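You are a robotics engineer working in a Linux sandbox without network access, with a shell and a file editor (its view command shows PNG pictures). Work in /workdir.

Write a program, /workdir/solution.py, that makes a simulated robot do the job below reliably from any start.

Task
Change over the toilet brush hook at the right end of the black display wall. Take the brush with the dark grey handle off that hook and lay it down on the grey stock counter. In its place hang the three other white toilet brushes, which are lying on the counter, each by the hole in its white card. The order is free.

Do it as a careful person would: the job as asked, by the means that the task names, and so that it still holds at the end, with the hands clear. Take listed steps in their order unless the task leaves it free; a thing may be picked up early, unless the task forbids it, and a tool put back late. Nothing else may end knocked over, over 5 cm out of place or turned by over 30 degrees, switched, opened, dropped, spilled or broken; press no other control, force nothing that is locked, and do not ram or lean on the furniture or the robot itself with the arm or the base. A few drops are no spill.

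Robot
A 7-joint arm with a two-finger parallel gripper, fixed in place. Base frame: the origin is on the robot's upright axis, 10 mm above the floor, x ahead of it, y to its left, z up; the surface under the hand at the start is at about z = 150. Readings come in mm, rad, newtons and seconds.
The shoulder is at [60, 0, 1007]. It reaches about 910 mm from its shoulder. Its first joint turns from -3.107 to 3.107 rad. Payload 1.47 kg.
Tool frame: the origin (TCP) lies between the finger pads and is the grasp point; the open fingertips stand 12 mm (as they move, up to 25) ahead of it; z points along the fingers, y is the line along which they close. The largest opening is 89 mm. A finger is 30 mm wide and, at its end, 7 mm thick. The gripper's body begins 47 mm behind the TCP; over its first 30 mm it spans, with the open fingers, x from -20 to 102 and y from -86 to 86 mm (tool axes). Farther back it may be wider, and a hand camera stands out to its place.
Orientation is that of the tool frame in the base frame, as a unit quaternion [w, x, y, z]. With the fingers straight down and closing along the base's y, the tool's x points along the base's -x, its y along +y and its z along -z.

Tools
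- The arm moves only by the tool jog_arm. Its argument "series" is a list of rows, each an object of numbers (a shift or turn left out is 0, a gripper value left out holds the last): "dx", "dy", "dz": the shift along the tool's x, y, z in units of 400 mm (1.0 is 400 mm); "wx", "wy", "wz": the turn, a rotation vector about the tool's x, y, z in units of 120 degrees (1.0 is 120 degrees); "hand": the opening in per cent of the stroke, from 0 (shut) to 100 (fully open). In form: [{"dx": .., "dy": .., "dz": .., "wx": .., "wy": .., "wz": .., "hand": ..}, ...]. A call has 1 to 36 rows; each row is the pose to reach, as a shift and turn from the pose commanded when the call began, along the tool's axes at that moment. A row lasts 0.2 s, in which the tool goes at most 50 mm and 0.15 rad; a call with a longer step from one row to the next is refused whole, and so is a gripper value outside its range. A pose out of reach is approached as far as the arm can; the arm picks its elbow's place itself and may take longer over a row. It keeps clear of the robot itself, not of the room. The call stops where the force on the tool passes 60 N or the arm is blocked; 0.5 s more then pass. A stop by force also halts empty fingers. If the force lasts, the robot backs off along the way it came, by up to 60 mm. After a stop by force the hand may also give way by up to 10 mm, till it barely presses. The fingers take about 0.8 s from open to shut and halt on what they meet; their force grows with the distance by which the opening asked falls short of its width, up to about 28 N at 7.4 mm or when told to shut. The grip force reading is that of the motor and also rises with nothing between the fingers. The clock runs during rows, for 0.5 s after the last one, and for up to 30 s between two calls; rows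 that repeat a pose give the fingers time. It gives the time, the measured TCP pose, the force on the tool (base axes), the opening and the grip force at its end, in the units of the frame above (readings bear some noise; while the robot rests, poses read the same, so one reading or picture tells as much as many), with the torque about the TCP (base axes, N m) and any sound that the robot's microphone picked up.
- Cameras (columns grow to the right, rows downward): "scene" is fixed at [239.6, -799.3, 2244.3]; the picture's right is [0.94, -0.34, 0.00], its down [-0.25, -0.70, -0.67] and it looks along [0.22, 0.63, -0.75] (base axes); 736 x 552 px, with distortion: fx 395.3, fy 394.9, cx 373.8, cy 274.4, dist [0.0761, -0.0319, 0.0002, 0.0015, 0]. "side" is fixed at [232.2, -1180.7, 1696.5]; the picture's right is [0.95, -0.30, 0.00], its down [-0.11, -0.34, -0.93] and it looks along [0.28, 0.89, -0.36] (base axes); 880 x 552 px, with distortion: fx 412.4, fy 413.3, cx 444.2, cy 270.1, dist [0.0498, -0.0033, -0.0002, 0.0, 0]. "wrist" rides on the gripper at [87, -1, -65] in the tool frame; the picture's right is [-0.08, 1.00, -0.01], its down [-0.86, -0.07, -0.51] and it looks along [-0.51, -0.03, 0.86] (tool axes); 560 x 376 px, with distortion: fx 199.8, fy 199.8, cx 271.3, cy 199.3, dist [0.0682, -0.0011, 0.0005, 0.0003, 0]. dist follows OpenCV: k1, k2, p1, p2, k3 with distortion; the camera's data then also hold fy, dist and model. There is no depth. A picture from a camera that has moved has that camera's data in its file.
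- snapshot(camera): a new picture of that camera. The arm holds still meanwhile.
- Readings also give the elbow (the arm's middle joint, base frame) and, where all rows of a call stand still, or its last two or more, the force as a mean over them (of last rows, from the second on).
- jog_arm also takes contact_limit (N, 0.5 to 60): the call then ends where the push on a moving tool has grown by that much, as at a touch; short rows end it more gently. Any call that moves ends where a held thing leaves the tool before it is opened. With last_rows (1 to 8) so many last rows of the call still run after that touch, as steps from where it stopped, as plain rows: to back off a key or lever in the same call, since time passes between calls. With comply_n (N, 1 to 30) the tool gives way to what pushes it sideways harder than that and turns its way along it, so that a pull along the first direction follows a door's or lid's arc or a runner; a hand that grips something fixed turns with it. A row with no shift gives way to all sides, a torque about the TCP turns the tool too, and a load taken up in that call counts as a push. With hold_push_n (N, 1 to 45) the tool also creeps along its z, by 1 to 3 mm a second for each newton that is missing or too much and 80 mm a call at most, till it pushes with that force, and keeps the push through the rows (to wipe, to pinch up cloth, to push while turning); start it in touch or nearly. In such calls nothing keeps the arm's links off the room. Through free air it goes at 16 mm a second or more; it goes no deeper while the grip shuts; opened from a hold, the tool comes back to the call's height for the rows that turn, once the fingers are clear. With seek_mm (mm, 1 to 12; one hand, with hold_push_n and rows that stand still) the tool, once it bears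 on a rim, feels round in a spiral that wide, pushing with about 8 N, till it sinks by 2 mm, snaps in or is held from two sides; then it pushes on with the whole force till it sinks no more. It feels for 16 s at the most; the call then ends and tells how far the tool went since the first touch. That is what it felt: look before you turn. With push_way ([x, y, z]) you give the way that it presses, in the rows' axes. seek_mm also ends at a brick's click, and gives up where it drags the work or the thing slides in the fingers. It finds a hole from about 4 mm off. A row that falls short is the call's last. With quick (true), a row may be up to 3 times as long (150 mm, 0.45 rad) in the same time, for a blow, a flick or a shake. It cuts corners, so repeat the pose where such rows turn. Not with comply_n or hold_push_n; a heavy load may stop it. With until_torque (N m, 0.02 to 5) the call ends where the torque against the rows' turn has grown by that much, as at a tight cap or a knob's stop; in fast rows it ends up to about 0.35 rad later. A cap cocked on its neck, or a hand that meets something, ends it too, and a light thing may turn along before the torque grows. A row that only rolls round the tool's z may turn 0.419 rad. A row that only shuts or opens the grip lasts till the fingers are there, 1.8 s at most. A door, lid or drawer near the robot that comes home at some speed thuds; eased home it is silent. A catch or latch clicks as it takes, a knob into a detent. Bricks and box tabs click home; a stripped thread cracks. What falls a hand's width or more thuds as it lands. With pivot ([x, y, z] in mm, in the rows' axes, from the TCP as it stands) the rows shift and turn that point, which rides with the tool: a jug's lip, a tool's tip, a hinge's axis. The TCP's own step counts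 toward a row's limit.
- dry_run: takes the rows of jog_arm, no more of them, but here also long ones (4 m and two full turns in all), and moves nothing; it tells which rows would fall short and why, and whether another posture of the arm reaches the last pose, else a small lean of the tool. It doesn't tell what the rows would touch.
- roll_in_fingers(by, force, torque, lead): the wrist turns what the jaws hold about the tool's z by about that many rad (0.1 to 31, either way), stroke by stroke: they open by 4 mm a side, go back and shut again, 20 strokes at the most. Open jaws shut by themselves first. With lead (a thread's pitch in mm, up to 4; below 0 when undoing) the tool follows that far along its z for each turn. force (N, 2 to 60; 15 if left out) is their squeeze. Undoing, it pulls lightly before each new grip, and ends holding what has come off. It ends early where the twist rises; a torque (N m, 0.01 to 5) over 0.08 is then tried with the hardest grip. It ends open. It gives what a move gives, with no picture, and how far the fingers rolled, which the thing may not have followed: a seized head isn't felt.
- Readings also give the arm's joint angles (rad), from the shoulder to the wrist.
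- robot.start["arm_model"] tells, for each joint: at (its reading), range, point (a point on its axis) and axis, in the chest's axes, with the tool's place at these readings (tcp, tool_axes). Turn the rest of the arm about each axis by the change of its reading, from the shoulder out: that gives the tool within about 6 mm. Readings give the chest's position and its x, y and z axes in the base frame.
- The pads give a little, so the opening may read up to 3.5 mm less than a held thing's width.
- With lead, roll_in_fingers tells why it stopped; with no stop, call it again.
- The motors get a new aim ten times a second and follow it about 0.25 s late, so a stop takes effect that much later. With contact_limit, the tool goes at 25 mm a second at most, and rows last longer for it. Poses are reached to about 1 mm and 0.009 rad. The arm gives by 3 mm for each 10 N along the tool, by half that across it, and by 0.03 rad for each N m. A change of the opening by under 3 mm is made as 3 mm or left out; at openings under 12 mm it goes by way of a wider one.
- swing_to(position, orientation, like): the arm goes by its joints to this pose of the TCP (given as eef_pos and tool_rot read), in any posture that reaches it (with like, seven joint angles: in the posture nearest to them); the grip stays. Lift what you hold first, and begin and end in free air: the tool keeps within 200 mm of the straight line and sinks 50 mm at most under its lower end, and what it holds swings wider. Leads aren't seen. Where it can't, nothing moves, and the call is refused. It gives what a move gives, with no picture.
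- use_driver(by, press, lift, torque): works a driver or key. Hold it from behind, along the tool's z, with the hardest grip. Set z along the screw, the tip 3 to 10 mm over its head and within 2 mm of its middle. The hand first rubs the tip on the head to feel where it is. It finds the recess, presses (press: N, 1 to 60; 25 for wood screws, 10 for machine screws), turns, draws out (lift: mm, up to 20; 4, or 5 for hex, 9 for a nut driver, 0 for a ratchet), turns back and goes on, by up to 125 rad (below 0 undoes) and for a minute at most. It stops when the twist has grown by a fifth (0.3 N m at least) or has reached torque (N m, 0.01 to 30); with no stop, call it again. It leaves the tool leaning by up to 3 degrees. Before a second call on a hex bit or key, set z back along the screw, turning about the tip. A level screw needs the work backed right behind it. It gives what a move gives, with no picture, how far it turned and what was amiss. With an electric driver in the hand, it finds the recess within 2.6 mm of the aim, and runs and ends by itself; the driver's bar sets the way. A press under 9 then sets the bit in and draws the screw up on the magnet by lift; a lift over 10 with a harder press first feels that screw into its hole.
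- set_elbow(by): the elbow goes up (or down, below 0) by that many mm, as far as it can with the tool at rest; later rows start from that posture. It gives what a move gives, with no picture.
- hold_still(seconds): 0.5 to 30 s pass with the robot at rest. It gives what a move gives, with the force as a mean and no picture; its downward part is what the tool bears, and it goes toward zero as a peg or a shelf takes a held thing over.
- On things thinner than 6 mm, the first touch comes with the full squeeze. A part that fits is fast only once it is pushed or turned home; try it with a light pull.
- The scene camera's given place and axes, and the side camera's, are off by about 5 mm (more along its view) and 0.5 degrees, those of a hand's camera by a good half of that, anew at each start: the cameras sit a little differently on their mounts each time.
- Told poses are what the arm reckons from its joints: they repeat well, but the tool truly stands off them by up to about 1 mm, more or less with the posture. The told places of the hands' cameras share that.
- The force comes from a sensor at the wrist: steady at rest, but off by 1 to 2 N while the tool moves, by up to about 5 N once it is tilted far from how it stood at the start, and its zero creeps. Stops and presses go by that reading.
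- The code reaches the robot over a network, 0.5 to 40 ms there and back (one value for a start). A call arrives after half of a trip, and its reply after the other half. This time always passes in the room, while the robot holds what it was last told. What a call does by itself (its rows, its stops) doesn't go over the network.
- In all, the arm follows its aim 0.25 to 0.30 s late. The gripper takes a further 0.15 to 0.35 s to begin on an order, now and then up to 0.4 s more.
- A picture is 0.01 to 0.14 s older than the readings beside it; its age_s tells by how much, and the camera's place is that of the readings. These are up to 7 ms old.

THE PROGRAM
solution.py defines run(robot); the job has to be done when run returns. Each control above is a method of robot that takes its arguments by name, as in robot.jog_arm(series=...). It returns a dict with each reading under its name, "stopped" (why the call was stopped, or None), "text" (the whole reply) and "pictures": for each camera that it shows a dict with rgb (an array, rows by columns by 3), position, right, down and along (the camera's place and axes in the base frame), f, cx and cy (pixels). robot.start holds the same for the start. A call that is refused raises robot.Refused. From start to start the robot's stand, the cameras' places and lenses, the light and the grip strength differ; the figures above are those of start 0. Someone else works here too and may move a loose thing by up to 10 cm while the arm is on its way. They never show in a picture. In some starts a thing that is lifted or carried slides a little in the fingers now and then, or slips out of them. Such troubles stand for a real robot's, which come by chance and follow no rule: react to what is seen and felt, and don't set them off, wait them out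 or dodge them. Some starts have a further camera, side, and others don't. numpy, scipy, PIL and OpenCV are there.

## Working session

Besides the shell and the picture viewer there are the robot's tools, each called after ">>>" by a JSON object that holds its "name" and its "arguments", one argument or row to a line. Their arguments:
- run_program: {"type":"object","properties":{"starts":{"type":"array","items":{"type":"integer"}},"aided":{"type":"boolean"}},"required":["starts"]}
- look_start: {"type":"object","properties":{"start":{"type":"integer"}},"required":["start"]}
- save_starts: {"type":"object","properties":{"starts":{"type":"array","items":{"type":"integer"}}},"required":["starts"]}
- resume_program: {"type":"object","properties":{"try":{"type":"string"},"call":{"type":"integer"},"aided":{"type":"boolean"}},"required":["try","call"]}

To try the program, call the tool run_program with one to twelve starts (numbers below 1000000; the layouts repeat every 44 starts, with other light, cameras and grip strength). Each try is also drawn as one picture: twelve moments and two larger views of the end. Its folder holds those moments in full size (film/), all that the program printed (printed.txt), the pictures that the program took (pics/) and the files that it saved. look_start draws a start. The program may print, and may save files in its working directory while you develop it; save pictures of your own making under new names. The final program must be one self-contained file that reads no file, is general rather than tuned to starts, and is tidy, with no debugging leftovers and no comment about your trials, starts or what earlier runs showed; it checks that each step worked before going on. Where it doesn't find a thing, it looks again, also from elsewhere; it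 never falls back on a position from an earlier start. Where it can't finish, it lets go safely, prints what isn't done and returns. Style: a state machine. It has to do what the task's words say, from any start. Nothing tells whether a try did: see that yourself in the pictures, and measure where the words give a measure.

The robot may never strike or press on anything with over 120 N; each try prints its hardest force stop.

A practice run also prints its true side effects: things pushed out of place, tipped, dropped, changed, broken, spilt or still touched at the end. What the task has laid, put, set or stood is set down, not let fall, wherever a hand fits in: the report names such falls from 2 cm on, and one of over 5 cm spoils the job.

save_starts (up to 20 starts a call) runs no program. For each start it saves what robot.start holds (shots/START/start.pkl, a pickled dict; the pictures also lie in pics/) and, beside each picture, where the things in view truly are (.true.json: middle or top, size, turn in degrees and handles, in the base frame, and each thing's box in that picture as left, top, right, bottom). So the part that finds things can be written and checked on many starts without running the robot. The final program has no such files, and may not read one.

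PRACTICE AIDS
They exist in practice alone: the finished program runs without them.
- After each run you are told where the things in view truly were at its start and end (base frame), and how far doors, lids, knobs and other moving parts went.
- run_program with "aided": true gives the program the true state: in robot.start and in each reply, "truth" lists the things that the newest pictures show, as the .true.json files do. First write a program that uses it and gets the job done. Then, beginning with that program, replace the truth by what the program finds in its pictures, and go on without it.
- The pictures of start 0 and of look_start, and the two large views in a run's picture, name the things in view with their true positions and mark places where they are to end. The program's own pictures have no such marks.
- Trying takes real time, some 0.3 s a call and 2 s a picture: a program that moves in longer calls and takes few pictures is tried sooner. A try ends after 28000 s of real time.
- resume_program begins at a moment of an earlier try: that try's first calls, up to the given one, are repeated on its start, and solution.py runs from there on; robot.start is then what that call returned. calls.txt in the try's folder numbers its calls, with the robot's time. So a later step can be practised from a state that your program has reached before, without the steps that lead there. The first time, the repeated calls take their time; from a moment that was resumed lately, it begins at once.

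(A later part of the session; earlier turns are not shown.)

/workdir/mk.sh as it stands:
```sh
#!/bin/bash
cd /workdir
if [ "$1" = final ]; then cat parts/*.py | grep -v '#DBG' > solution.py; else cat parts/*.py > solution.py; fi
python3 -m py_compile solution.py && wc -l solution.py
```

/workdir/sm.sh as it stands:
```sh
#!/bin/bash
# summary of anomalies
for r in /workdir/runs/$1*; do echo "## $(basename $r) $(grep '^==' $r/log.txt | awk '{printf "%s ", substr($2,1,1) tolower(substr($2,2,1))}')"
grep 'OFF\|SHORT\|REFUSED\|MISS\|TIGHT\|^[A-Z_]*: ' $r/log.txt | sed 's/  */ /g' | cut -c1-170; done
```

>>> {"name": "run_program", "arguments": {
  "starts": [214,283,225,290,293,296,299,302,305,309,312,314]
}}

```text
start 214: the program ran to its end; ended at 967 s after 715 calls; force stops 0; side effects: none; picture: runs/048_start214/film.png
truly, at the start (base frame, mm): rim brush middle [398.0, 259.0, 1449.0], turned -85.0 degrees; orange-handled curved toilet brush middle [457.0, -446.0, 916.0], turned 95.0 degrees; brush hook top [505.0, 285.0, 1653.0], turned -85.0 degrees; orange-handled curved toilet brush middle [508.0, -270.0, 915.0], turned 95.0 degrees; brown-handled curved toilet brush middle [389.0, -360.0, 914.0], turned -85.0 degrees
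truly, at the end (base frame, mm): rim brush middle [514.0, -574.0, 918.0], turned -74.0 degrees; orange-handled curved toilet brush middle [445.0, 277.0, 1434.0], turned -85.0 degrees; brush hook top [505.0, 285.0, 1653.0], turned -85.0 degrees; orange-handled curved toilet brush middle [496.0, 287.0, 1434.0], turned 96.0 degrees; brown-handled curved toilet brush middle [402.0, 278.0, 1434.0], turned 95.0 degrees; light switch rocker middle [791.0, -442.0, 1236.0], turned to 7.0 degrees (shut -7.0, open 7.0)
truly, parts that move: light switch rocker turns from -7 (shut) to 7 (open) degrees: 7 at the start, 7 to 7 on the way, 7 at the end; top stock counter drawer slides from 0 (shut) to 475 (open) mm: 0 at the start, 0 to 0 on the way, 0 at the end; brush ticket holder turns from 0 (shut) to 80 (open) degrees: 11.3 at the start, 11.3 to 11.3 on the way, 11.3 at the end; squeegee ticket holder turns from 0 (shut) to 120 (open) degrees: 0 at the start, 0 to 0 on the way, 0 at the end; second squeegee ticket holder turns from 0 (shut) to 120 (open) degrees: 0 at the start, 0 to 0 on the way, 0 at the end; second stock counter drawer slides from 0 (shut) to 475 (open) mm: 0 at the start, 0 to 0 on the way, 0 at the end
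HANG: the card cannot be brought before the hook
HANG: the card cannot be brought before the hook
Done: the hook is changed over.

start 283: the program ran to its end; ended at 627 s after 480 calls; force stops 0; side effects: none; picture: runs/048_start283/film.png
truly, at the start (base frame, mm): rim brush middle [559.0, -135.0, 1459.0], turned -130.0 degrees; orange-handled curved toilet brush middle [101.0, -673.0, 926.0], turned 50.0 degrees; brush hook top [653.0, -193.0, 1662.0], turned -130.0 degrees; orange-handled curved toilet brush middle [261.0, -586.0, 925.0], turned 50.0 degrees; brown-handled curved toilet brush middle [114.0, -564.0, 924.0], turned -130.0 degrees
truly, at the end (base frame, mm): rim brush middle [40.0, -795.0, 928.0], turned -130.0 degrees; orange-handled curved toilet brush middle [569.0, -126.0, 1444.0], turned -130.0 degrees; brush hook top [653.0, -193.0, 1662.0], turned -130.0 degrees; orange-handled curved toilet brush middle [646.0, -183.0, 1444.0], turned 52.0 degrees; brown-handled curved toilet brush middle [610.0, -154.0, 1443.0], turned 46.0 degrees; light switch rocker middle [338.0, -908.0, 1246.0], turned to 7.0 degrees (shut -7.0, open 7.0)
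truly, parts that move: top stock counter drawer slides from 0 (shut) to 475 (open) mm: 0 at the start, 0 to 0 on the way, 0 at the end; light switch rocker turns from -7 (shut) to 7 (open) degrees: 7 at the start, 7 to 7 on the way, 7 at the end; brush ticket holder turns from 0 (shut) to 80 (open) degrees: 0 at the start, 0 to 0 on the way, 0 at the end; squeegee ticket holder turns from 0 (shut) to 120 (open) degrees: 0 at the start, 0 to 0 on the way, 0 at the end; second squeegee ticket holder turns from 0 (shut) to 120 (open) degrees: 0 at the start, 0 to 0 on the way, 0 at the end; second stock counter drawer slides from 0 (shut) to 475 (open) mm: 0 at the start, 0 to 0 on the way, 0 at the end; mop ticket holder turns from 0 (shut) to 120 (open) degrees: 0 at the start, 0 to 0 on the way, 0 at the end
Done: the hook is changed over.

start 225: the program ran to its end; ended at 624 s after 486 calls; force stops 0; side effects: none; picture: runs/048_start225/film.png
truly, at the start (base frame, mm): rim brush middle [558.0, -243.0, 1447.0], turned -139.0 degrees; stock counter worktop top [-266.0, -993.0, 901.0], turned -139.0 degrees; orange-handled curved toilet brush middle [-12.0, -682.0, 913.0], turned 41.0 degrees; brush hook top [641.0, -316.0, 1650.0], turned -139.0 degrees; orange-handled curved toilet brush middle [191.0, -641.0, 912.0], turned 41.0 degrees; brown-handled curved toilet brush middle [67.0, -637.0, 912.0], turned -139.0 degrees
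truly, at the end (base frame, mm): rim brush middle [-69.0, -801.0, 915.0], turned -139.0 degrees; stock counter worktop top [-266.0, -993.0, 901.0], turned -139.0 degrees; orange-handled curved toilet brush middle [568.0, -235.0, 1431.0], turned -139.0 degrees; brush hook top [641.0, -316.0, 1650.0], turned -139.0 degrees; orange-handled curved toilet brush middle [635.0, -305.0, 1431.0], turned 44.0 degrees; brown-handled curved toilet brush middle [605.0, -270.0, 1431.0], turned 41.0 degrees; light switch rocker middle [216.0, -971.0, 1233.0], turned to 7.0 degrees (shut -7.0, open 7.0)
truly, parts that move: light switch rocker turns from -7 (shut) to 7 (open) degrees: 7 at the start, 7 to 7 on the way, 7 at the end; top stock counter drawer slides from 0 (shut) to 475 (open) mm: 0 at the start, 0 to 0 on the way, 0 at the end; brush ticket holder turns from 0 (shut) to 80 (open) degrees: 8.4 at the start, 8.4 to 8.4 on the way, 8.4 at the end; squeegee ticket holder turns from 0 (shut) to 120 (open) degrees: 0 at the start, 0 to 0 on the way, 0 at the end; second squeegee ticket holder turns from 0 (shut) to 120 (open) degrees: 0 at the start, 0 to 0 on the way, 0 at the end; mop ticket holder turns from 0 (shut) to 120 (open) degrees: 0 at the start, 0 to 0 on the way, 0 at the end; second stock counter drawer slides from 0 (shut) to 475 (open) mm: 0 at the start, 0 to 0 on the way, 0 at the end
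Done: the hook is changed over.

start 290: the program ran to its end; ended at 628 s after 479 calls; force stops 0; side effects: none; picture: runs/048_start290/film.png
truly, at the start (base frame, mm): rim brush middle [579.0, -225.0, 1461.0], turned -139.0 degrees; stock counter worktop top [-244.0, -974.0, 914.0], turned -139.0 degrees; orange-handled curved toilet brush middle [41.0, -683.0, 927.0], turned 41.0 degrees; brush hook top [663.0, -297.0, 1664.0], turned -139.0 degrees; orange-handled curved toilet brush middle [213.0, -622.0, 926.0], turned 41.0 degrees; brown-handled curved toilet brush middle [71.0, -577.0, 926.0], turned -139.0 degrees
truly, at the end (base frame, mm): rim brush middle [-56.0, -788.0, 929.0], turned -140.0 degrees; stock counter worktop top [-244.0, -974.0, 914.0], turned -139.0 degrees; orange-handled curved toilet brush middle [593.0, -219.0, 1445.0], turned -140.0 degrees; brush hook top [663.0, -297.0, 1664.0], turned -139.0 degrees; orange-handled curved toilet brush middle [660.0, -289.0, 1445.0], turned 40.0 degrees; brown-handled curved toilet brush middle [627.0, -251.0, 1445.0], turned 41.0 degrees; light switch rocker middle [238.0, -952.0, 1247.0], turned to 7.0 degrees (shut -7.0, open 7.0)
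truly, parts that move: top stock counter drawer slides from 0 (shut) to 475 (open) mm: 0 at the start, 0 to 0 on the way, 0 at the end; light switch rocker turns from -7 (shut) to 7 (open) degrees: 7 at the start, 7 to 7 on the way, 7 at the end; brush ticket holder turns from 0 (shut) to 80 (open) degrees: 0 at the start, 0 to 0 on the way, 0 at the end; squeegee ticket holder turns from 0 (shut) to 120 (open) degrees: 0 at the start, 0 to 0 on the way, 0 at the end; second squeegee ticket holder turns from 0 (shut) to 120 (open) degrees: 0 at the start, 0 to 0 on the way, 0 at the end; mop ticket holder turns from 0 (shut) to 120 (open) degrees: 0 at the start, 0 to 0 on the way, 0 at the end; second stock counter drawer slides from 0 (shut) to 475 (open) mm: 0 at the start, 0 to 0 on the way, 0 at the end
Done: the hook is changed over.

start 293: the program ran to its end; ended at 623 s after 473 calls; force stops 0; side effects: none; picture: runs/048_start293/film.png
truly, at the start (base frame, mm): rim brush middle [586.0, -180.0, 1461.0], turned -135.0 degrees; stock counter worktop top [-176.0, -992.0, 914.0], turned -135.0 degrees; orange-handled curved toilet brush middle [85.0, -679.0, 927.0], turned 45.0 degrees; brush hook top [675.0, -244.0, 1664.0], turned -135.0 degrees; orange-handled curved toilet brush middle [252.0, -604.0, 926.0], turned 45.0 degrees; brown-handled curved toilet brush middle [107.0, -571.0, 925.0], turned -135.0 degrees
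truly, at the end (base frame, mm): rim brush middle [-50.0, -803.0, 929.0], turned -150.0 degrees; stock counter worktop top [-176.0, -992.0, 914.0], turned -135.0 degrees; orange-handled curved toilet brush middle [596.0, -171.0, 1445.0], turned -135.0 degrees; brush hook top [675.0, -244.0, 1664.0], turned -135.0 degrees; orange-handled curved toilet brush middle [671.0, -238.0, 1445.0], turned 46.0 degrees; brown-handled curved toilet brush middle [637.0, -203.0, 1445.0], turned 45.0 degrees; light switch rocker middle [303.0, -931.0, 1247.0], turned to 7.0 degrees (shut -7.0, open 7.0)
truly, parts that move: top stock counter drawer slides from 0 (shut) to 475 (open) mm: 0 at the start, 0 to 0 on the way, 0 at the end; light switch rocker turns from -7 (shut) to 7 (open) degrees: 7 at the start, 7 to 7 on the way, 7 at the end; brush ticket holder turns from 0 (shut) to 80 (open) degrees: 0 at the start, 0 to 0 on the way, 0 at the end; squeegee ticket holder turns from 0 (shut) to 120 (open) degrees: 0 at the start, 0 to 0 on the way, 0 at the end; second squeegee ticket holder turns from 0 (shut) to 120 (open) degrees: 0 at the start, 0 to 0 on the way, 0 at the end; second stock counter drawer slides from 0 (shut) to 475 (open) mm: 0 at the start, 0 to 0 on the way, 0 at the end
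Done: the hook is changed over.

start 296: the program ran to its end; ended at 641 s after 483 calls; force stops 0; side effects: none; picture: runs/048_start296/film.png
truly, at the start (base frame, mm): rim brush middle [552.0, -234.0, 1447.0], turned -138.0 degrees; orange-handled curved toilet brush middle [24.0, -705.0, 914.0], turned 42.0 degrees; brush hook top [637.0, -304.0, 1651.0], turned -138.0 degrees; orange-handled curved toilet brush middle [195.0, -640.0, 913.0], turned 42.0 degrees; brown-handled curved toilet brush middle [52.0, -599.0, 912.0], turned -138.0 degrees
truly, at the end (base frame, mm): rim brush middle [-124.0, -845.0, 916.0], turned -129.0 degrees; orange-handled curved toilet brush middle [563.0, -227.0, 1432.0], turned -138.0 degrees; brush hook top [637.0, -304.0, 1651.0], turned -138.0 degrees; orange-handled curved toilet brush middle [631.0, -295.0, 1432.0], turned 43.0 degrees; brown-handled curved toilet brush middle [602.0, -262.0, 1432.0], turned 42.0 degrees; light switch rocker middle [228.0, -969.0, 1234.0], turned to 7.0 degrees (shut -7.0, open 7.0)
truly, parts that move: light switch rocker turns from -7 (shut) to 7 (open) degrees: 7 at the start, 7 to 7 on the way, 7 at the end; top stock counter drawer slides from 0 (shut) to 475 (open) mm: 0 at the start, 0 to 0 on the way, 0 at the end; brush ticket holder turns from 0 (shut) to 80 (open) degrees: 0 at the start, 0 to 0 on the way, 0 at the end; squeegee ticket holder turns from 0 (shut) to 120 (open) degrees: 0 at the start, 0 to 0 on the way, 0 at the end; second squeegee ticket holder turns from 0 (shut) to 120 (open) degrees: 0 at the start, 0 to 0 on the way, 0 at the end; second stock counter drawer slides from 0 (shut) to 475 (open) mm: 0 at the start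, 0 to 0 on the way, 0 at the end; mop ticket holder turns from 0 (shut) to 120 (open) degrees: 0 at the start, 0 to 0 on the way, 0 at the end
Done: the hook is changed over.

start 299: the program ran to its end; ended at 650 s after 484 calls; force stops 0; side effects: none; picture: runs/048_start299/film.png
truly, at the start (base frame, mm): rim brush middle [569.0, -194.0, 1451.0], turned -137.0 degrees; orange-handled curved toilet brush middle [47.0, -671.0, 918.0], turned 43.0 degrees; brush hook top [655.0, -262.0, 1654.0], turned -137.0 degrees; orange-handled curved toilet brush middle [218.0, -604.0, 916.0], turned 43.0 degrees; brown-handled curved toilet brush middle [74.0, -564.0, 916.0], turned -137.0 degrees
truly, at the end (base frame, mm): rim brush middle [-27.0, -787.0, 920.0], turned -137.0 degrees; orange-handled curved toilet brush middle [579.0, -184.0, 1435.0], turned -137.0 degrees; brush hook top [655.0, -262.0, 1654.0], turned -137.0 degrees; orange-handled curved toilet brush middle [644.0, -247.0, 1435.0], turned 40.0 degrees; brown-handled curved toilet brush middle [620.0, -220.0, 1435.0], turned 43.0 degrees; light switch rocker middle [254.0, -933.0, 1237.0], turned to 7.0 degrees (shut -7.0, open 7.0)
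truly, parts that move: light switch rocker turns from -7 (shut) to 7 (open) degrees: 7 at the start, 7 to 7 on the way, 7 at the end; top stock counter drawer slides from 0 (shut) to 475 (open) mm: 0 at the start, 0 to 0 on the way, 0 at the end; brush ticket holder turns from 0 (shut) to 80 (open) degrees: 7.1 at the start, 7.1 to 7.1 on the way, 7.1 at the end; squeegee ticket holder turns from 0 (shut) to 120 (open) degrees: 0 at the start, 0 to 0 on the way, 0 at the end; second squeegee ticket holder turns from 0 (shut) to 120 (open) degrees: 0 at the start, 0 to 0 on the way, 0 at the end; second stock counter drawer slides from 0 (shut) to 475 (open) mm: 0 at the start, 0 to 0 on the way, 0 at the end; mop ticket holder turns from 0 (shut) to 120 (open) degrees: 0 at the start, 0 to 0 on the way, 0 at the end
Done: the hook is changed over.

start 302: the program ran to its end; ended at 680 s after 508 calls; force stops 0; side effects: none; picture: runs/048_start302/film.png
truly, at the start (base frame, mm): rim brush middle [398.0, 259.0, 1449.0], turned -85.0 degrees; orange-handled curved toilet brush middle [457.0, -446.0, 916.0], turned 95.0 degrees; brush hook top [505.0, 285.0, 1653.0], turned -85.0 degrees; orange-handled curved toilet brush middle [508.0, -270.0, 915.0], turned 95.0 degrees; brown-handled curved toilet brush middle [389.0, -360.0, 914.0], turned -85.0 degrees
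truly, at the end (base frame, mm): rim brush middle [496.0, -572.0, 918.0], turned -85.0 degrees; orange-handled curved toilet brush middle [397.0, 273.0, 1434.0], turned -84.0 degrees; brush hook top [505.0, 285.0, 1653.0], turned -85.0 degrees; orange-handled curved toilet brush middle [494.0, 286.0, 1434.0], turned 96.0 degrees; brown-handled curved toilet brush middle [446.0, 283.0, 1434.0], turned 95.0 degrees; light switch rocker middle [791.0, -442.0, 1236.0], turned to 7.0 degrees (shut -7.0, open 7.0)
truly, parts that move: light switch rocker turns from -7 (shut) to 7 (open) degrees: 7 at the start, 7 to 7 on the way, 7 at the end; top stock counter drawer slides from 0 (shut) to 475 (open) mm: 0 at the start, 0 to 0 on the way, 0 at the end; brush ticket holder turns from 0 (shut) to 80 (open) degrees: 11.3 at the start, 11.3 to 11.3 on the way, 11.3 at the end; squeegee ticket holder turns from 0 (shut) to 120 (open) degrees: 0 at the start, 0 to 0 on the way, 0 at the end; second squeegee ticket holder turns from 0 (shut) to 120 (open) degrees: 0 at the start, 0 to 0 on the way, 0 at the end
Done: the hook is changed over.

start 305: the program ran to its end; ended at 643 s after 489 calls; force stops 0; side effects: none; picture: runs/048_start305/film.png
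truly, at the start (base frame, mm): rim brush middle [529.0, 301.0, 1447.0], turned -87.0 degrees; stock counter worktop top [620.0, -809.0, 901.0], turned -87.0 degrees; orange-handled curved toilet brush middle [563.0, -406.0, 914.0], turned 93.0 degrees; brush hook top [637.0, 323.0, 1650.0], turned -87.0 degrees; orange-handled curved toilet brush middle [620.0, -232.0, 912.0], turned 93.0 degrees; brown-handled curved toilet brush middle [498.0, -317.0, 912.0], turned -87.0 degrees
truly, at the end (base frame, mm): rim brush middle [598.0, -535.0, 916.0], turned -82.0 degrees; stock counter worktop top [620.0, -809.0, 901.0], turned -87.0 degrees; orange-handled curved toilet brush middle [529.0, 314.0, 1431.0], turned -87.0 degrees; brush hook top [637.0, 323.0, 1650.0], turned -87.0 degrees; orange-handled curved toilet brush middle [628.0, 325.0, 1431.0], turned 93.0 degrees; brown-handled curved toilet brush middle [579.0, 322.0, 1431.0], turned 93.0 degrees; light switch rocker middle [897.0, -414.0, 1234.0], turned to 7.0 degrees (shut -7.0, open 7.0)
truly, parts that move: top stock counter drawer slides from 0 (shut) to 475 (open) mm: 0 at the start, 0 to 0 on the way, 0 at the end; light switch rocker turns from -7 (shut) to 7 (open) degrees: 7 at the start, 7 to 7 on the way, 7 at the end; brush ticket holder turns from 0 (shut) to 80 (open) degrees: 0 at the start, 0 to 0 on the way, 0 at the end; squeegee ticket holder turns from 0 (shut) to 120 (open) degrees: 0 at the start, 0 to 0 on the way, 0 at the end; second squeegee ticket holder turns from 0 (shut) to 120 (open) degrees: 0 at the start, 0 to 0 on the way, 0 at the end; mop ticket holder turns from 0 (shut) to 120 (open) degrees: 0 at the start, 0 to 0 on the way, 0 at the end; second stock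 counter drawer slides from 0 (shut) to 475 (open) mm: 0 at the start, 0 to 0 on the way, 0 at the end
Done: the hook is changed over.

start 309: the program ran to its end; ended at 666 s after 493 calls; force stops 0; side effects: none; picture: runs/048_start309/film.png
truly, at the start (base frame, mm): rim brush middle [512.0, 298.0, 1449.0], turned -93.0 degrees; orange-handled curved toilet brush middle [474.0, -408.0, 916.0], turned 87.0 degrees; brush hook top [622.0, 309.0, 1652.0], turned -93.0 degrees; orange-handled curved toilet brush middle [549.0, -241.0, 915.0], turned 87.0 degrees; brown-handled curved toilet brush middle [419.0, -313.0, 914.0], turned -93.0 degrees
truly, at the end (base frame, mm): rim brush middle [510.0, -547.0, 918.0], turned -93.0 degrees; orange-handled curved toilet brush middle [515.0, 311.0, 1433.0], turned -93.0 degrees; brush hook top [622.0, 309.0, 1652.0], turned -93.0 degrees; orange-handled curved toilet brush middle [614.0, 312.0, 1434.0], turned 87.0 degrees; brown-handled curved toilet brush middle [564.0, 315.0, 1433.0], turned 88.0 degrees; light switch rocker middle [805.0, -450.0, 1236.0], turned to 7.0 degrees (shut -7.0, open 7.0)
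truly, parts that move: light switch rocker turns from -7 (shut) to 7 (open) degrees: 7 at the start, 7 to 7 on the way, 7 at the end; top stock counter drawer slides from 0 (shut) to 475 (open) mm: 0 at the start, 0 to 0 on the way, 0 at the end; brush ticket holder turns from 0 (shut) to 80 (open) degrees: 0 at the start, 0 to 0 on the way, 0 at the end; squeegee ticket holder turns from 0 (shut) to 120 (open) degrees: 0 at the start, 0 to 0 on the way, 0 at the end; second squeegee ticket holder turns from 0 (shut) to 120 (open) degrees: 0 at the start, 0 to 0 on the way, 0 at the end; second stock counter drawer slides from 0 (shut) to 475 (open) mm: 0 at the start, 0 to 0 on the way, 0 at the end
Done: the hook is changed over.

start 312: the program ran to its end; ended at 699 s after 509 calls; force stops 0; side effects: none; picture: runs/048_start312/film.png
truly, at the start (base frame, mm): rim brush middle [389.0, 248.0, 1461.0], turned -84.0 degrees; stock counter worktop top [527.0, -856.0, 915.0], turned -84.0 degrees; orange-handled curved toilet brush middle [453.0, -455.0, 928.0], turned 96.0 degrees; brush hook top [496.0, 276.0, 1664.0], turned -84.0 degrees; orange-handled curved toilet brush middle [503.0, -279.0, 927.0], turned 96.0 degrees; brown-handled curved toilet brush middle [384.0, -370.0, 926.0], turned -84.0 degrees
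truly, at the end (base frame, mm): rim brush middle [458.0, -619.0, 930.0], turned -70.0 degrees; stock counter worktop top [527.0, -856.0, 915.0], turned -84.0 degrees; orange-handled curved toilet brush middle [390.0, 263.0, 1446.0], turned -85.0 degrees; brush hook top [496.0, 276.0, 1664.0], turned -84.0 degrees; orange-handled curved toilet brush middle [484.0, 277.0, 1446.0], turned 96.0 degrees; brown-handled curved toilet brush middle [438.0, 273.0, 1446.0], turned 96.0 degrees; light switch rocker middle [787.0, -449.0, 1248.0], turned to 7.0 degrees (shut -7.0, open 7.0)
truly, parts that move: top stock counter drawer slides from 0 (shut) to 475 (open) mm: 0 at the start, 0 to 0 on the way, 0 at the end; light switch rocker turns from -7 (shut) to 7 (open) degrees: 7 at the start, 7 to 7 on the way, 7 at the end; brush ticket holder turns from 0 (shut) to 80 (open) degrees: 0 at the start, 0 to 0 on the way, 0 at the end; squeegee ticket holder turns from 0 (shut) to 120 (open) degrees: 0 at the start, 0 to 0 on the way, 0 at the end; second squeegee ticket holder turns from 0 (shut) to 120 (open) degrees: 0 at the start, 0 to 0 on the way, 0 at the end; mop ticket holder turns from 0 (shut) to 120 (open) degrees: 0 at the start, 0 to 0 on the way, 0 at the end; second stock counter drawer slides from 0 (shut) to 475 (open) mm: 0 at the start, 0 to 0 on the way, 0 at the end
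Done: the hook is changed over.

start 314: the program ran to its end; ended at 639 s after 466 calls; force stops 0; side effects: none; picture: runs/048_start314/film.png
truly, at the start (base frame, mm): rim brush middle [162.0, 543.0, 1456.0], turned -41.0 degrees; stock counter worktop top [1024.0, -163.0, 910.0], turned -41.0 degrees; orange-handled curved toilet brush middle [679.0, 43.0, 923.0], turned 139.0 degrees; brush hook top [221.0, 636.0, 1659.0], turned -41.0 degrees; orange-handled curved toilet brush middle [609.0, 239.0, 921.0], turned 139.0 degrees; brown-handled curved toilet brush middle [623.0, 115.0, 921.0], turned -41.0 degrees
truly, at the end (base frame, mm): rim brush middle [838.0, -12.0, 925.0], turned -52.0 degrees; stock counter worktop top [1024.0, -163.0, 910.0], turned -41.0 degrees; orange-handled curved toilet brush middle [155.0, 556.0, 1440.0], turned -40.0 degrees; brush hook top [221.0, 636.0, 1659.0], turned -41.0 degrees; orange-handled curved toilet brush middle [213.0, 631.0, 1440.0], turned 139.0 degrees; brown-handled curved toilet brush middle [183.0, 596.0, 1440.0], turned 139.0 degrees; light switch rocker middle [932.0, 311.0, 1243.0], turned to 7.0 degrees (shut -7.0, open 7.0)
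truly, parts that move: light switch rocker turns from -7 (shut) to 7 (open) degrees: 7 at the start, 7 to 7 on the way, 7 at the end; top stock counter drawer slides from 0 (shut) to 475 (open) mm: 0 at the start, 0 to 0 on the way, 0 at the end; brush ticket holder turns from 0 (shut) to 80 (open) degrees: 0 at the start, 0 to 0 on the way, 0 at the end; squeegee ticket holder turns from 0 (shut) to 120 (open) degrees: 0 at the start, 0 to 0 on the way, 0 at the end; mop ticket holder turns from 0 (shut) to 120 (open) degrees: 0 at the start, 0 to 0 on the way, 0 at the end; second stock counter drawer slides from 0 (shut) to 475 (open) mm: 0 at the start, 0 to 0 on the way, 0 at the end; third stock counter drawer slides from 0 (shut) to 475 (open) mm: 0 at the start, 0 to 0 on the way, 0 at the end
Done: the hook is changed over.
```

```bash
cd /workdir; ./sm.sh 048 | grep -v "OFF .* -\?0\.0[0-9]* "; grep -h "^calib" runs/048*/log.txt | awk '{print $(NF-15), $(NF-2), $NF}' | tr '\n' ';'; echo; grep -h "laid at" runs/048*/log.txt | awk '{printf "%s ", $3}'; echo; grep -h "hangs" runs/048*/log.txt | sed 's/  */ /g' | cut -c1-50 | tr '\n' ';'; echo; grep -h "^  lying" runs/048*/log.txt | wc -l; for r in runs/048*; do awk '/== SURVEY/{f=1} /== FIND_OLD/{f=0} f&&/lying/{n++} END{printf "%d ", n}' $r/log.txt; done
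```

```text
## 048_start214 Su Fi Un La Me Pi Ha La Me Pi Ha Pi La Pi Ha Pi La Pi Ha La Me Pi Ha Ch Ch 
REFUSED [ 0.8 -0.91 0.12 2.41 -1.77 1.49 1.44] [ 1.03 -1. 0.3 2.6 -1.95 1.53 1.64]
HANG: the card cannot be brought before the hook
REFUSED [ 1.03 -0.95 0.04 2.4 -1.81 1.57 1.48] [ 1.05 -0.99 0.3 2.59 -1.94 1.56 1.63]
 TIGHT jog 3 [ 1.61 -0.72 -0.27 2.56 -2.53 1.66 1.86] None
HANG: the card cannot be brought before the hook
## 048_start225 Su Fi Un La Me Pi Ha Pi La Pi Ha Pi La Pi Ha Ch Ch 
## 048_start283 Su Fi Un La Me Pi Ha Pi La Pi Ha Pi La Pi Ha Ch Ch 
## 048_start290 Su Fi Un La Me Pi Ha Pi La Pi Ha Pi La Pi Ha Ch Ch 
## 048_start293 Su Fi Un La Me Pi Ha Pi La Pi Ha Pi La Pi Ha Ch Ch 
## 048_start296 Su Fi Un La Me Pi Ha Pi La Pi Ha Pi La Pi Ha Ch Ch 
## 048_start299 Su Fi Un La Me Pi Ha Pi La Pi Ha Pi La Pi Ha Ch Ch 
 MISS None
## 048_start302 Su Fi Un La Me Pi Ha Pi La Pi Ha Pi La Pi Ha Ch Ch 
REFUSED [ 1.28 -0.93 -0.25 2.31 -2.05 1.8 1.15] [ 1.65 -0.92 0. 2.62 -2.17 1.97 1.44]
REFUSED [ 0.86 -0.9 0.15 2.4 -1.76 1.55 1.43] [ 1.07 -0.97 0.3 2.59 -1.94 1.61 1.62]
## 048_start305 Su Fi Un La Me Pi Ha Pi La Pi Ha Pi La Pi Ha Ch Ch 
## 048_start309 Su Fi Un La Me Pi Ha Pi La Pi Ha Pi La Pi Ha Ch Ch 
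 MISS None
## 048_start312 Su Fi Un La Me Pi Ha Pi La Pi Ha Pi La Pi Ha Ch Ch 
REFUSED [ 0.88 -0.98 0.06 2.4 -1.79 1.44 1.41] [ 1.01 -1.05 0.3 2.59 -1.95 1.48 1.6 ]
## 048_start314 Su Fi Un La Me Pi Ha Pi La Pi Ha Pi La Pi Ha Ch Ch 
 TIGHT 10 [ 2.31 -0.81 -0.34 2.52 -2.46 1.56 1.8 ]
 TIGHT jog 4 [ 2.42 -0.62 -0.5 2.38 -2.69 1.35 2.11] None
 TIGHT jog -1 [ 2.4 -0.54 -0.58 2.32 -2.74 1.3 2.2 ] None
 TIGHT jog -8 [ 2.2 0.33 -0.87 1.7 -2.56 1.28 2.65] None
 TIGHT jog -8 [ 2.2 0.33 -0.87 1.71 -2.56 1.28 2.65] None
 TIGHT jog -8 [ 2.2 0.33 -0.87 1.71 -2.56 1.29 2.65] None
 TIGHT jog -8 [ 2.2 0.33 -0.87 1.71 -2.56 1.29 2.65] None
 TIGHT jog -8 [ 2.2 0.33 -0.87 1.71 -2.56 1.29 2.66] None
 TIGHT jog 3 [ 2.46 -0.31 -0.66 2.2 -2.73 1.58 2.14] None
 TIGHT 8 [ 2.32 -0.79 -0.34 2.52 -2.46 1.59 1.79]
 TIGHT jog 4 [ 2.43 -0.62 -0.48 2.38 -2.65 1.37 2.07] None
 TIGHT jog 3 [ 2.43 -0.61 -0.49 2.38 -2.65 1.37 2.08] None
 TIGHT jog -3 [ 2.41 -0.53 -0.56 2.32 -2.71 1.33 2.18] None
 TIGHT jog -1 [ 2.46 -0.29 -0.64 2.19 -2.69 1.61 2.11] None
903.93 0.08 0.6;900.81 0.08 0.8;912.85 0.07 0.6;916.38 0.1 1.9;914.7 0.08 0.6;902.89 0.11 2.9;906.0 0.08 1.6;904.45 0.09 1.0;900.33 0.09 0.7;903.82 0.08 1.2;915.59 0.1 1.5;910.08 0.09 0.8;
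0.1 6.2 3.9 7.0 3.6 0.6 2.1 8.1 0.7 4.1 3.3 -1.1 1.8 4.7 0.2 2.5 3.4 -0.7 1.4 1.2 0.0 3.1 5.9 -0.1 2.8 4.2 0.9 3.1 10.9 0.0 4.9 2.5 2.3 1.8 4.1 -0.2 1.8 2.3 
 hangs [122.1 1.2 -4.1] [0.98, 0.98, 0.95] [ 494.3; hangs [77.4 1. -3.6] [0.79, 0.93, 0.95] [ 443. 28; hangs [27.1 -0.1 -2.6] [0.76, 0.98, 0.95] [ 402.5; hangs [112.9 0.7 -4.5] [0.98, 0.98, 0.95] [ 626.9; hangs [72.9 0.1 -3.7] [0.7, 0.98, 0.95] [ 601. -2; hangs [29.2 0.5 -3.6] [0.94, 0.98, 0.95] [ 571.1 ; hangs [119. 1.3 -3.2] [0.98, 0.98, 0.95] [ 642. -; hangs [73.1 -0.2 -2.8] [0.98, 0.98, 0.95] [ 606.3; hangs [30.1 -0.5 -2.8] [0.7, 0.96, 0.95] [ 571.3 ; hangs [122.4 1.4 -3.8] [0.98, 0.98, 0.95] [ 654.1; hangs [72.9 2.7 -3.1] [0.72, 0.98, 0.95] [ 622.1 ; hangs [32.2 -0.5 -3.2] [0.95, 0.98, 0.95] [ 593.6; hangs [124.6 -0. -3.2] [0.98, 0.98, 0.95] [ 667.5; hangs [76.3 1.8 -2.7] [0.98, 0.98, 0.95] [ 633.4 ; hangs [30.6 -0.3 -2.4] [0.56, 0.93, 0.95] [ 598.1; hangs [119.7 -1.4 -4.7] [0.98, 0.98, 0.95] [ 622.; hangs [76.8 -0.2 -3.3] [0.72, 0.98, 0.95] [ 594.3; hangs [32.8 -0.6 -4.2] [0.95, 0.93, 0.95] [ 563.4; hangs [110.3 0.6 -4.6] [0.97, 0.98, 0.95] [ 637.3; hangs [75.3 0.7 -3.5] [0.7, 0.98, 0.95] [ 614.1 -; hangs [27.5 0.3 -3.3] [0.78, 0.98, 0.95] [ 581.6 ; hangs [118.7 -0.8 -4.9] [0.97, 0.98, 0.95] [ 489.; hangs [72.7 2.5 -3.8] [0.76, 0.98, 0.95] [ 443.6 ; hangs [28.7 0.7 -3.5] [0.89, 0.98, 0.95] [ 395.2 ; hangs [123.2 1.7 -3.6] [0.97, 0.98, 0.95] [ 628.2; hangs [74.2 0.7 -2.6] [0.49, 0.98, 0.95] [ 579.9 ; hangs [30.1 -0.7 -2.4] [0.81, 0.98, 0.95] [ 530.4; hangs [119.6 1.8 -4. ] [0.98, 0.98, 0.95] [ 608. ; hangs [71.1 1.4 -3.2] [0.97, 0.98, 0.95] [ 558.6 ; hangs [30.2 -1.7 -3. ] [0.7, 0.93, 0.95] [ 514.8 ; hangs [120.9 -1.4 -3.9] [0.97, 0.98, 0.95] [ 483.; hangs [73.8 0.1 -3.6] [0.97, 0.98, 0.95] [ 436.8 ; hangs [31.1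 1.1 -3.2] [0.72, 0.98, 0.95] [ 389.1 ; hangs [122.1 2.7 -3.7] [0.98, 0.98, 0.95] [ 215.9; hangs [75.9 1.5 -3.4] [0.98, 0.98, 0.95] [ 185.5 ; hangs [33.3 1.3 -3.1] [0.94, 0.94, 0.95] [ 150.5 ;
148
3 3 3 3 3 3 3 3 3 3 3 3 
```

View /workdir/runs/048_start314/film.png

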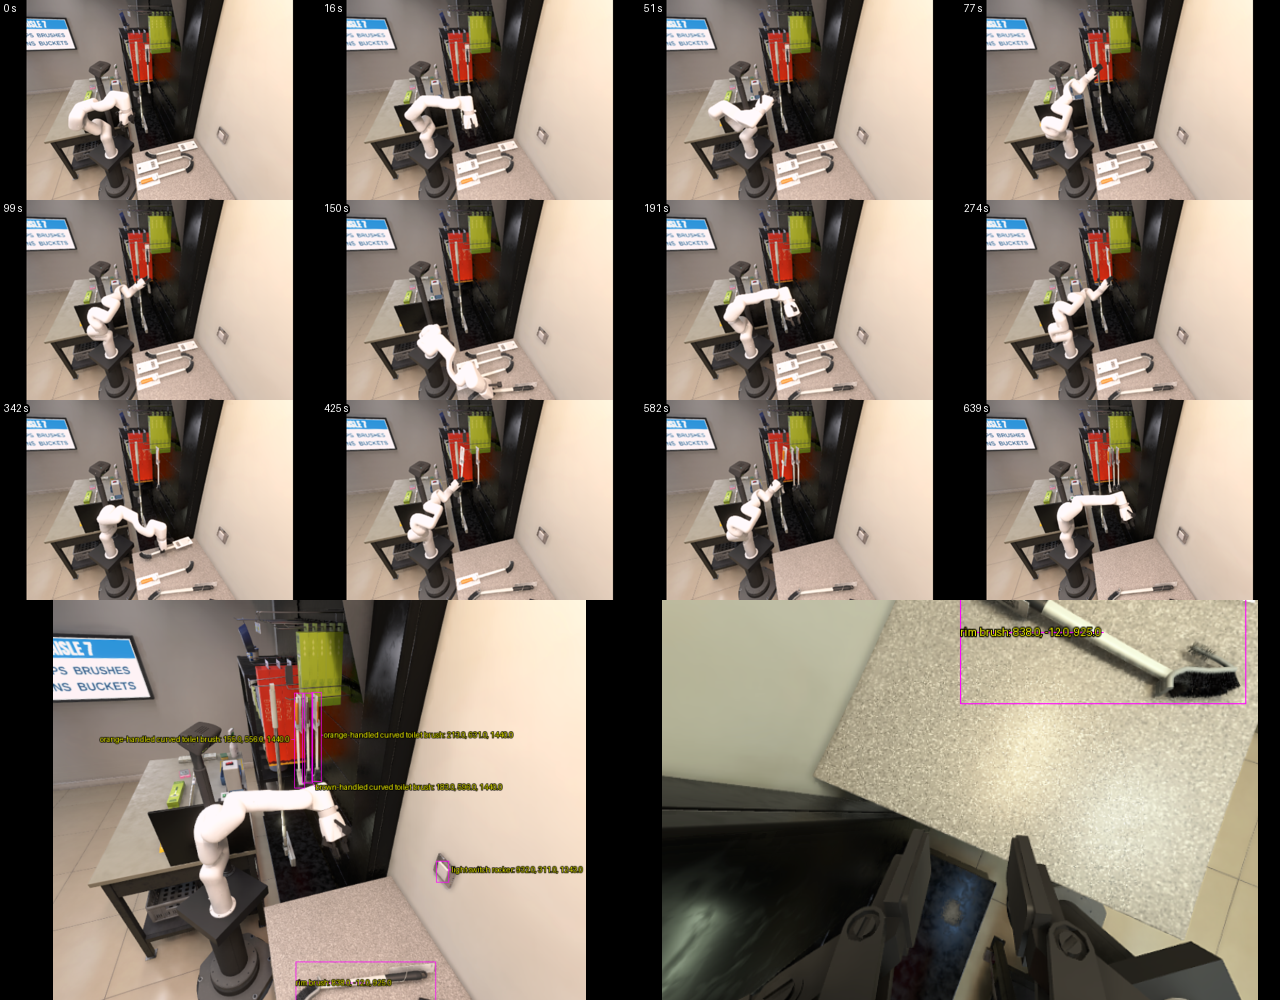

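```bash
cd /workdir && for r in 299 309; do echo "## $r"; grep "^hook\|^calib\|without" runs/048_start$r/log.txt | sed 's/  */ /g'; grep -B14 -A16 MISS runs/048_start$r/log.txt | grep -v "pic \|VIA" | sed 's/  */ /g' | cut -c1-150; done
```

```text
## 299
calib [-0.87 -0.13 2.13] [-0.19 0.08 0.09] h 906.0 n [70, 82, 75, 62, 90, 92, 81, 73, 71, 63] res 0.08 arm 1.6
hook [ 562. -163.7 1652.7] [ -0. -0. -47.2] 0.98
 without 0 [ 561.5 -163.5 1652.6] [ -0. -0.1 -47.3]
 without 1 [ 562.4 -164. 1652.8] [ -0. -0.1 -47.3]
 without 2 [ 562.5 -163.8 1652.7] [ -0. -0.1 -47.2]
 held [0.95, 0.95] hole [184.5 -0.7 202.3] d [ 1.2 -0.4 -1.7] [5.5 0.1 0.3] 18.3
== HANG 379.1
 attitude [ 0. 16. 0.]
 OFF [-0.96 -0. -0.62 1.53 0.09 1.24 0.14] [-0.36 0. 0.36 -0. 0. -0. -0. ]
 OFF [-0.82 0.02 -0.71 1.4 -0.12 1.3 0.52] [-0.46 0. 0.47 -0.01 -0.01 0.01 0.01]
 held [0.95, 0.85, 0.88] hole [183.2 -2.6 201.7] d [-1.3 0.8 5.8] [-13. 1.4 0.2] 18.3
 held [0.93, 0.95] hole [189.9 -3.3 193.8] d [-1.3 0.3 -1.5] [-2.4 -2.6 -0.3] 18.3
 hole at [-44.4 -2.3 13.7] [0.8, 0.5, -0.7]
 held [0.93, 0.94] hole [199.9 -4.5 180.5] d [-2.1 0.4 -0.8] [ 0.3 -3.9 -0.4] 18.9
 MISS None
 held [0.9, 0.94] hole [201. -4.5 178.6] d [-0.4 0.1 -1.3] [-0.1 -0.8 -0.1] 18.9
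 hole at [-45.8 -0.7 14.5] [0.5, 0.2, -0.8]
 held [0.8, 0.92] hole [200.8 -4.5 179.7] d [ 0.6 -0.1 0.7] [0.1 0.4 0.1] 18.9
 hole at [-8. -0.4 4. ] [0.5, 0.2, -0.6]
 held [0.93, 0.92] hole [201. -4.1 179. ] d [ 0.2 -0.1 0.6] [ 0.1 0.2 -0.1] 18.9
 upright None [0.5, 0.6, -1.0] [ 586.4 -187.5 1652.8] [ -0.4 -0.2 -47.1]
 borne [0.4, 0.3, 1.2] [33.4 1.7 -3.5]
 slid None [0.8, 0.5, -1.0] [ 619.5 -222.2 1651.4] [ -0.4 -0.1 -47.2]
 borne [0.5, 0.5, 1.2] [81.2 1.9 -3.9]
 hangs [75.3 0.7 -3.5] [0.7, 0.98, 0.95] [ 614.1 -221.9 1504. ] [ -0.8 0.1 -47. ]
== PICK 460.6
## 309
calib [-2.69 0.81 -2.44] [-0.29 -0.31 0.08] h 903.82 n [108, 127, 108, 74, 170, 147, 91, 128, 96, 89] res 0.08 arm 1.2
hook [ 487.7 314.9 1649.6] [-0. 0. -2.8] 0.98
 without 0 [ 487.5 314.8 1649.6] [-0. 0. -2.8]
 without 1 [ 487.6 315. 1649.9] [-0. -0. -2.8]
 without 2 [ 488.4 315.4 1649.7] [-0. 0. -2.8]
 held [0.95, 0.87, 0.95] hole [211.2 -0.4 173. ] d [ 0.6 -0.8 -3.3] [ 5.6 -1.2 0.4] 18.7
== HANG 388.9
 attitude [ 0. 13. 0.]
 held [0.95, 0.78, 0.9] hole [214.9 -0.4 170.7] d [1.5 1.5 5.1] [-4.2 0.3 -0.3] 18.7
 held [0.9, 0.95] hole [213.7 1. 170.1] d [-1.3 0.3 1.7] [ 0.2 0.4 -0.4] 18.7
 hole at [-45.3 1.2 14.8] [0.2, -0.3, -0.2]
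 held [0.93, 0.95] hole [216. 1.6 160.6] d [-4.1 -0.3 1.3] [-0.9 -1.7 -0.1] 18.7
 hole at [-7.3 0.7 3.4] [0.2, 0.0, -0.5]
 held [0.71, 0.94] hole [230.9 1.3 138.2] d [-4. -0.2 -0.7] [-1.1 -8.2 0.1] 18.7
 MISS None
 held [0.95, 0.94] hole [231.7 1.9 137.7] d [ 0.5 0.2 -0.8] [ 0.1 -0.4 -0.2] 18.7
 hole at [-45.8 -0.3 14.1] [0.4, 0.0, -0.6]
 held [0.79, 0.94] hole [231.6 1.5 137. ] d [-0.4 -0.3 -0.6] [ 0.1 -0.2 0.2] 18.7
 hole at [-8.8 1.7 4.9] [0.3, -0.2, -0.4]
 held [0.85, 0.94] hole [232.3 1.2 135.5] d [-0.5 -0.5 -0.5] [ 0.3 -0.6 0.3] 18.7
 upright None [0.4, -0.1, -0.6] [ 521.4 313.6 1649.5] [-0. -0.1 -2.5]
 borne [0.1, -0.2, 1.1] [33.5 0.1 -2.8]
 slid None [0.6, -0.3, -0.3] [ 569.2 311.7 1649.9] [-0. -0.1 -2.5]
 borne [0.3, -0.1, 2.9] [81.7 -0.2 -2.9]
 hangs [71.1 1.4 -3.2] [0.97, 0.98, 0.95] [ 558.6 310.3 1501.2] [-1. 1.3 -0.1]
== PICK 473.4
```

```bash
cd /workdir && ./mk.sh final && awk 'length>120{print FILENAME": "FNR": "length}' solution.py; python3 -m pyflakes solution.py 2>&1 | head; sed -n 1,205p solution.py; ./mk.sh
```

```text
1436 solution.py
solution.py: 1162: 124
python3.13: No module named pyflakes
import collections
import enum
import itertools
import math

import cv2
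import numpy as np
from scipy import ndimage, optimize
from scipy.spatial.transform import Rotation

# All lengths are in mm, all angles in radians unless wrapped in rad().
rad = math.radians
EX, EY, EZ = np.eye(3)


class Trouble(Exception):
    """A step did not work out."""


# ---------------------------------------------------------------- geometry

def turn(vector):
    return Rotation.from_rotvec(vector).as_matrix()


def turn_vector(matrix):
    return Rotation.from_matrix(matrix).as_rotvec()


def unit(vectors):
    return vectors / np.linalg.norm(vectors, axis=-1, keepdims=True)


class Pose:
    """A rigid frame: origin p, axes in the columns of R."""

    def __init__(self, p=(0, 0, 0), R=None):
        self.p = np.array(p, float)
        self.R = np.eye(3) if R is None else np.array(R, float)

    def __call__(self, points):
        return np.asarray(points, float) @ self.R.T + self.p

    def __mul__(self, other):
        return Pose(self(other.p), self.R @ other.R)

    def inverse(self):
        return Pose(-self.R.T @ self.p, self.R.T)

    def shifted(self, by):
        return Pose(self.p + by, self.R)

    def nudged(self, six):
        return self * Pose(six[:3], turn(six[3:6]))

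    def near(self, other, distance, angle):
        miss = other.inverse() * self
        return np.linalg.norm(miss.p) < distance and np.linalg.norm(turn_vector(miss.R)) < angle

    @property
    def yaw(self):
        return math.atan2(self.R[1, 0], self.R[0, 0])


def level(p, yaw):
    return Pose(p, turn(yaw * EZ))


def pose_of(reply):
    w, x, y, z = reply["tool_rot"]
    return Pose(reply["eef_pos"], Rotation.from_quat([x, y, z, w]).as_matrix())


def facing(heading, tilt):
    """Tool axes with the camera towards a heading and the fingers tilted from straight down towards it."""
    return turn(heading * EZ) @ turn(-tilt * EY) @ np.diag([1.0, -1.0, -1.0])


# ---------------------------------------------------------------- the robot's body

def box_distance(points, low, high):
    gap = np.maximum(np.array(low) - points, points - np.array(high))
    return np.linalg.norm(np.maximum(gap, 0), axis=-1) + np.minimum(gap.max(axis=-1), 0)


def post_distance(points, x, y, radius, low, high):
    out = np.hypot(points[..., 0] - x, points[..., 1] - y) - radius
    over = np.maximum(low - points[..., 2], points[..., 2] - high)
    return np.hypot(np.maximum(out, 0), np.maximum(over, 0)) + np.minimum(np.maximum(out, over), 0)


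class Body:
    """The arm's kinematics, and its clearance from the mast, the room and its load."""

    # Spheres (x, y, z, radius) round the gripper and its camera, in the tool frame.
    HAND = np.array([[0, 0, -190, 50], [0, 0, -130, 50], [0, 45, -70, 42], [0, -45, -70, 42],
                     [85, 0, -80, 38], [0, 0, -8, 38]], float)
    # Upright cylinders (x, y, radius, low, high) from the chest: the mast and its head.
    MAST = ((-100, 170, 45, -400, 520), (-75, 150, 112, 498, 590))
    COLUMN = (60, 0, 70, -400, 0)
    MARGIN = 45         # the clearance that is wished for
    WRIST, WRIST_OFFSET = (0, 0, -247), 76      # the wrist lies that far beside this point of the tool

    def __init__(self, start):
        model = start["arm_model"]
        self.chest = np.array(start["chest position"], float)
        self.zero = np.array(model["at"])
        self.limits = np.array(model["range"])
        self.points = np.array(model["point"]) + self.chest
        self.axes = unit(np.array(model["axis"]))
        self.tool = Pose(np.array(model["tcp"]) + self.chest,
                         turn(turn_vector(np.array(model["tool_axes"]).T)))
        self.shoulder = self.points[0]
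        self.walls = []     # boxes to keep off always: (frame, low corner, high corner)
        self.goods = []     # boxes that the hand works in, and keeps off while it roams
        self.bumps = []     # postures in which the arm met something
        self.load = np.zeros((0, 4))    # spheres round what the hand holds, in the tool frame

    def forward(self, joints):
        """Tool places, tool axes, joint points and joint axes for rows of joint angles."""
        joints = np.atleast_2d(joints)
        R = np.tile(np.eye(3), (len(joints), 1, 1))
        shift = np.zeros((len(joints), 3))
        points, axes = [], []
        for point, axis, angle in zip(self.points, self.axes, (joints - self.zero).T):
            points.append(R @ point + shift)
            axes.append(R @ axis)
            R = R @ turn(angle[:, None] * axis)
            shift = points[-1] - R @ point
        return R @ self.tool.p + shift, R @ self.tool.R, np.stack(points, 1), np.stack(axes, 1)

    def solve(self, pose, seeds):
        """The postures that reach a pose, each keeping its seed's third joint."""
        joints = np.array(np.atleast_2d(seeds), float)
        for _ in range(40):
            place, R, points, axes = self.forward(joints)
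            error = np.c_[(pose.p - place) / 300, turn_vector(pose.R @ R.transpose(0, 2, 1))]
            done = np.linalg.norm(error, axis=1) < 1e-3
            if done.all():
                break
            J = np.concatenate([np.cross(axes, place[:, None] - points) / 300, axes], axis=2)
            J[:, 2] = 0
            step = (J @ np.linalg.solve(J.transpose(0, 2, 1) @ J + 1e-3 * np.eye(6), error[..., None]))[..., 0]
            step /= np.maximum(1, np.abs(step).max(axis=1, keepdims=True) / 0.4)
            joints += step
            joints[:, :6] = np.clip(joints[:, :6], self.limits[:6, 0], self.limits[:6, 1])
            joints[:, 6] = (joints[:, 6] + math.pi) % math.tau - math.pi
        return joints[done]

    def spheres(self, joints):
        """Centres and radii of spheres that cover the moving links, and the tool's poses."""
        place, R, points, axes = self.forward(joints)
        shoulder, upper, elbow, wrist, flange = (points[:, i] for i in (0, 2, 3, 4, 6))
        chain = [(shoulder, 95), ((shoulder + upper) / 2, 70), (upper, 70), (elbow, 88),
                 (wrist - 270 * axes[:, 4], 70), (wrist - 180 * axes[:, 4], 55),
                 (wrist - 90 * axes[:, 4], 65), (wrist, 75), (flange - 97 * axes[:, 6], 55)]
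        hand = place[:, None] + self.HAND[:, :3] @ R.transpose(0, 2, 1)
        centres = np.concatenate([np.stack([c for c, _ in chain], 1), hand], axis=1)
        return centres, np.r_[[r for _, r in chain], self.HAND[:, 3]], place, R

    def clearance(self, joints, roaming):
        """The least gap for each posture. Unless it is roaming, the hand may go among the goods."""
        centres, radii, place, R = self.spheres(joints)
        if roaming:
            centres = np.concatenate([centres, place[:, None] + self.load[:, :3] @ R.transpose(0, 2, 1)], axis=1)
            radii = np.r_[radii, self.load[:, 3]]
        apart = np.linalg.norm(centres[:, 11:, None] - centres[:, None, :6], axis=-1) - radii[:6]
        gaps = [apart.min(axis=2) - radii[11:], post_distance(centres[:, 7:] - self.chest, *self.COLUMN) - radii[7:]]
        gaps += [post_distance(centres - self.chest, *post) - radii for post in self.MAST]
        gaps += [100 * np.linalg.norm(np.atleast_2d(joints) - bump, axis=1, keepdims=True) for bump in self.bumps]
        leeway = 0 if roaming else np.r_[[40] * 9, [math.inf] * len(self.HAND)]
        for boxes, extra in ((self.walls, 0), (self.goods, leeway)):
            gaps += [box_distance(frame.inverse()(centres), low, high) - radii + extra for frame, low, high in boxes]
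        return np.min([gap.min(axis=1) for gap in gaps], axis=0)

    def stretch(self, pose, shifts):
        """The least distance from the shoulder to the wrist, for a pose moved by each of many shifts."""
        local = (pose(self.WRIST) + shifts - self.shoulder) @ pose.R
        return np.hypot(np.hypot(local[:, 0], local[:, 1]) - self.WRIST_OFFSET, local[:, 2])

    def strain(self, joints):
        """How awkward each posture is: near joint ends, stretched, folded up, leaning back or nearly singular."""
        margin = np.minimum(joints - self.limits[:, 0], self.limits[:, 1] - joints).min(axis=1)
        wrist = self.forward(joints)[2][:, 4] - self.shoulder
        excess = [(0.4 - margin) / 0.15, (np.linalg.norm(wrist, axis=1) - 615) / 14, (joints[:, 3] - 2.4) / 0.15,
                  (-1 - joints[:, 1]) / 0.1, (170 - np.linalg.norm(wrist[:, :2], axis=1)) / 50,
                  (0.5 - joints[:, 5]) / 0.2]
        return 0.3 * joints[:, 2] ** 2 + (np.maximum(excess, 0) ** 2).sum(axis=0)

    def posture(self, pose, roaming=False, like=None):
        """The best elbow-up posture for a pose, or the one like another, and its cost; (None, inf) out of reach."""
        wrist = pose(self.WRIST) - self.shoulder
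        bearing = math.atan2(wrist[1], wrist[0])
        seeds = [[bearing - 0.8 * twist, 0.0, twist, 1.7, roll, 1.3, spin] for twist in np.linspace(-1.2, 1.2, 9)
                 for roll, spin in ((0, -1.6), (0, 1.6), (-1.7, 1.5), (1.7, -1.5))]
        found = self.solve(pose, seeds if like is None else like)
        found = found[found[:, 5] > 0.15]
        if not len(found):
            return None, math.inf
        costs = self.strain(found) + (np.maximum(0, self.MARGIN - self.clearance(found, roaming)) / 15) ** 2
        return found[costs.argmin()], float(costs.min())


# ---------------------------------------------------------------- moving

1485 solution.py
```

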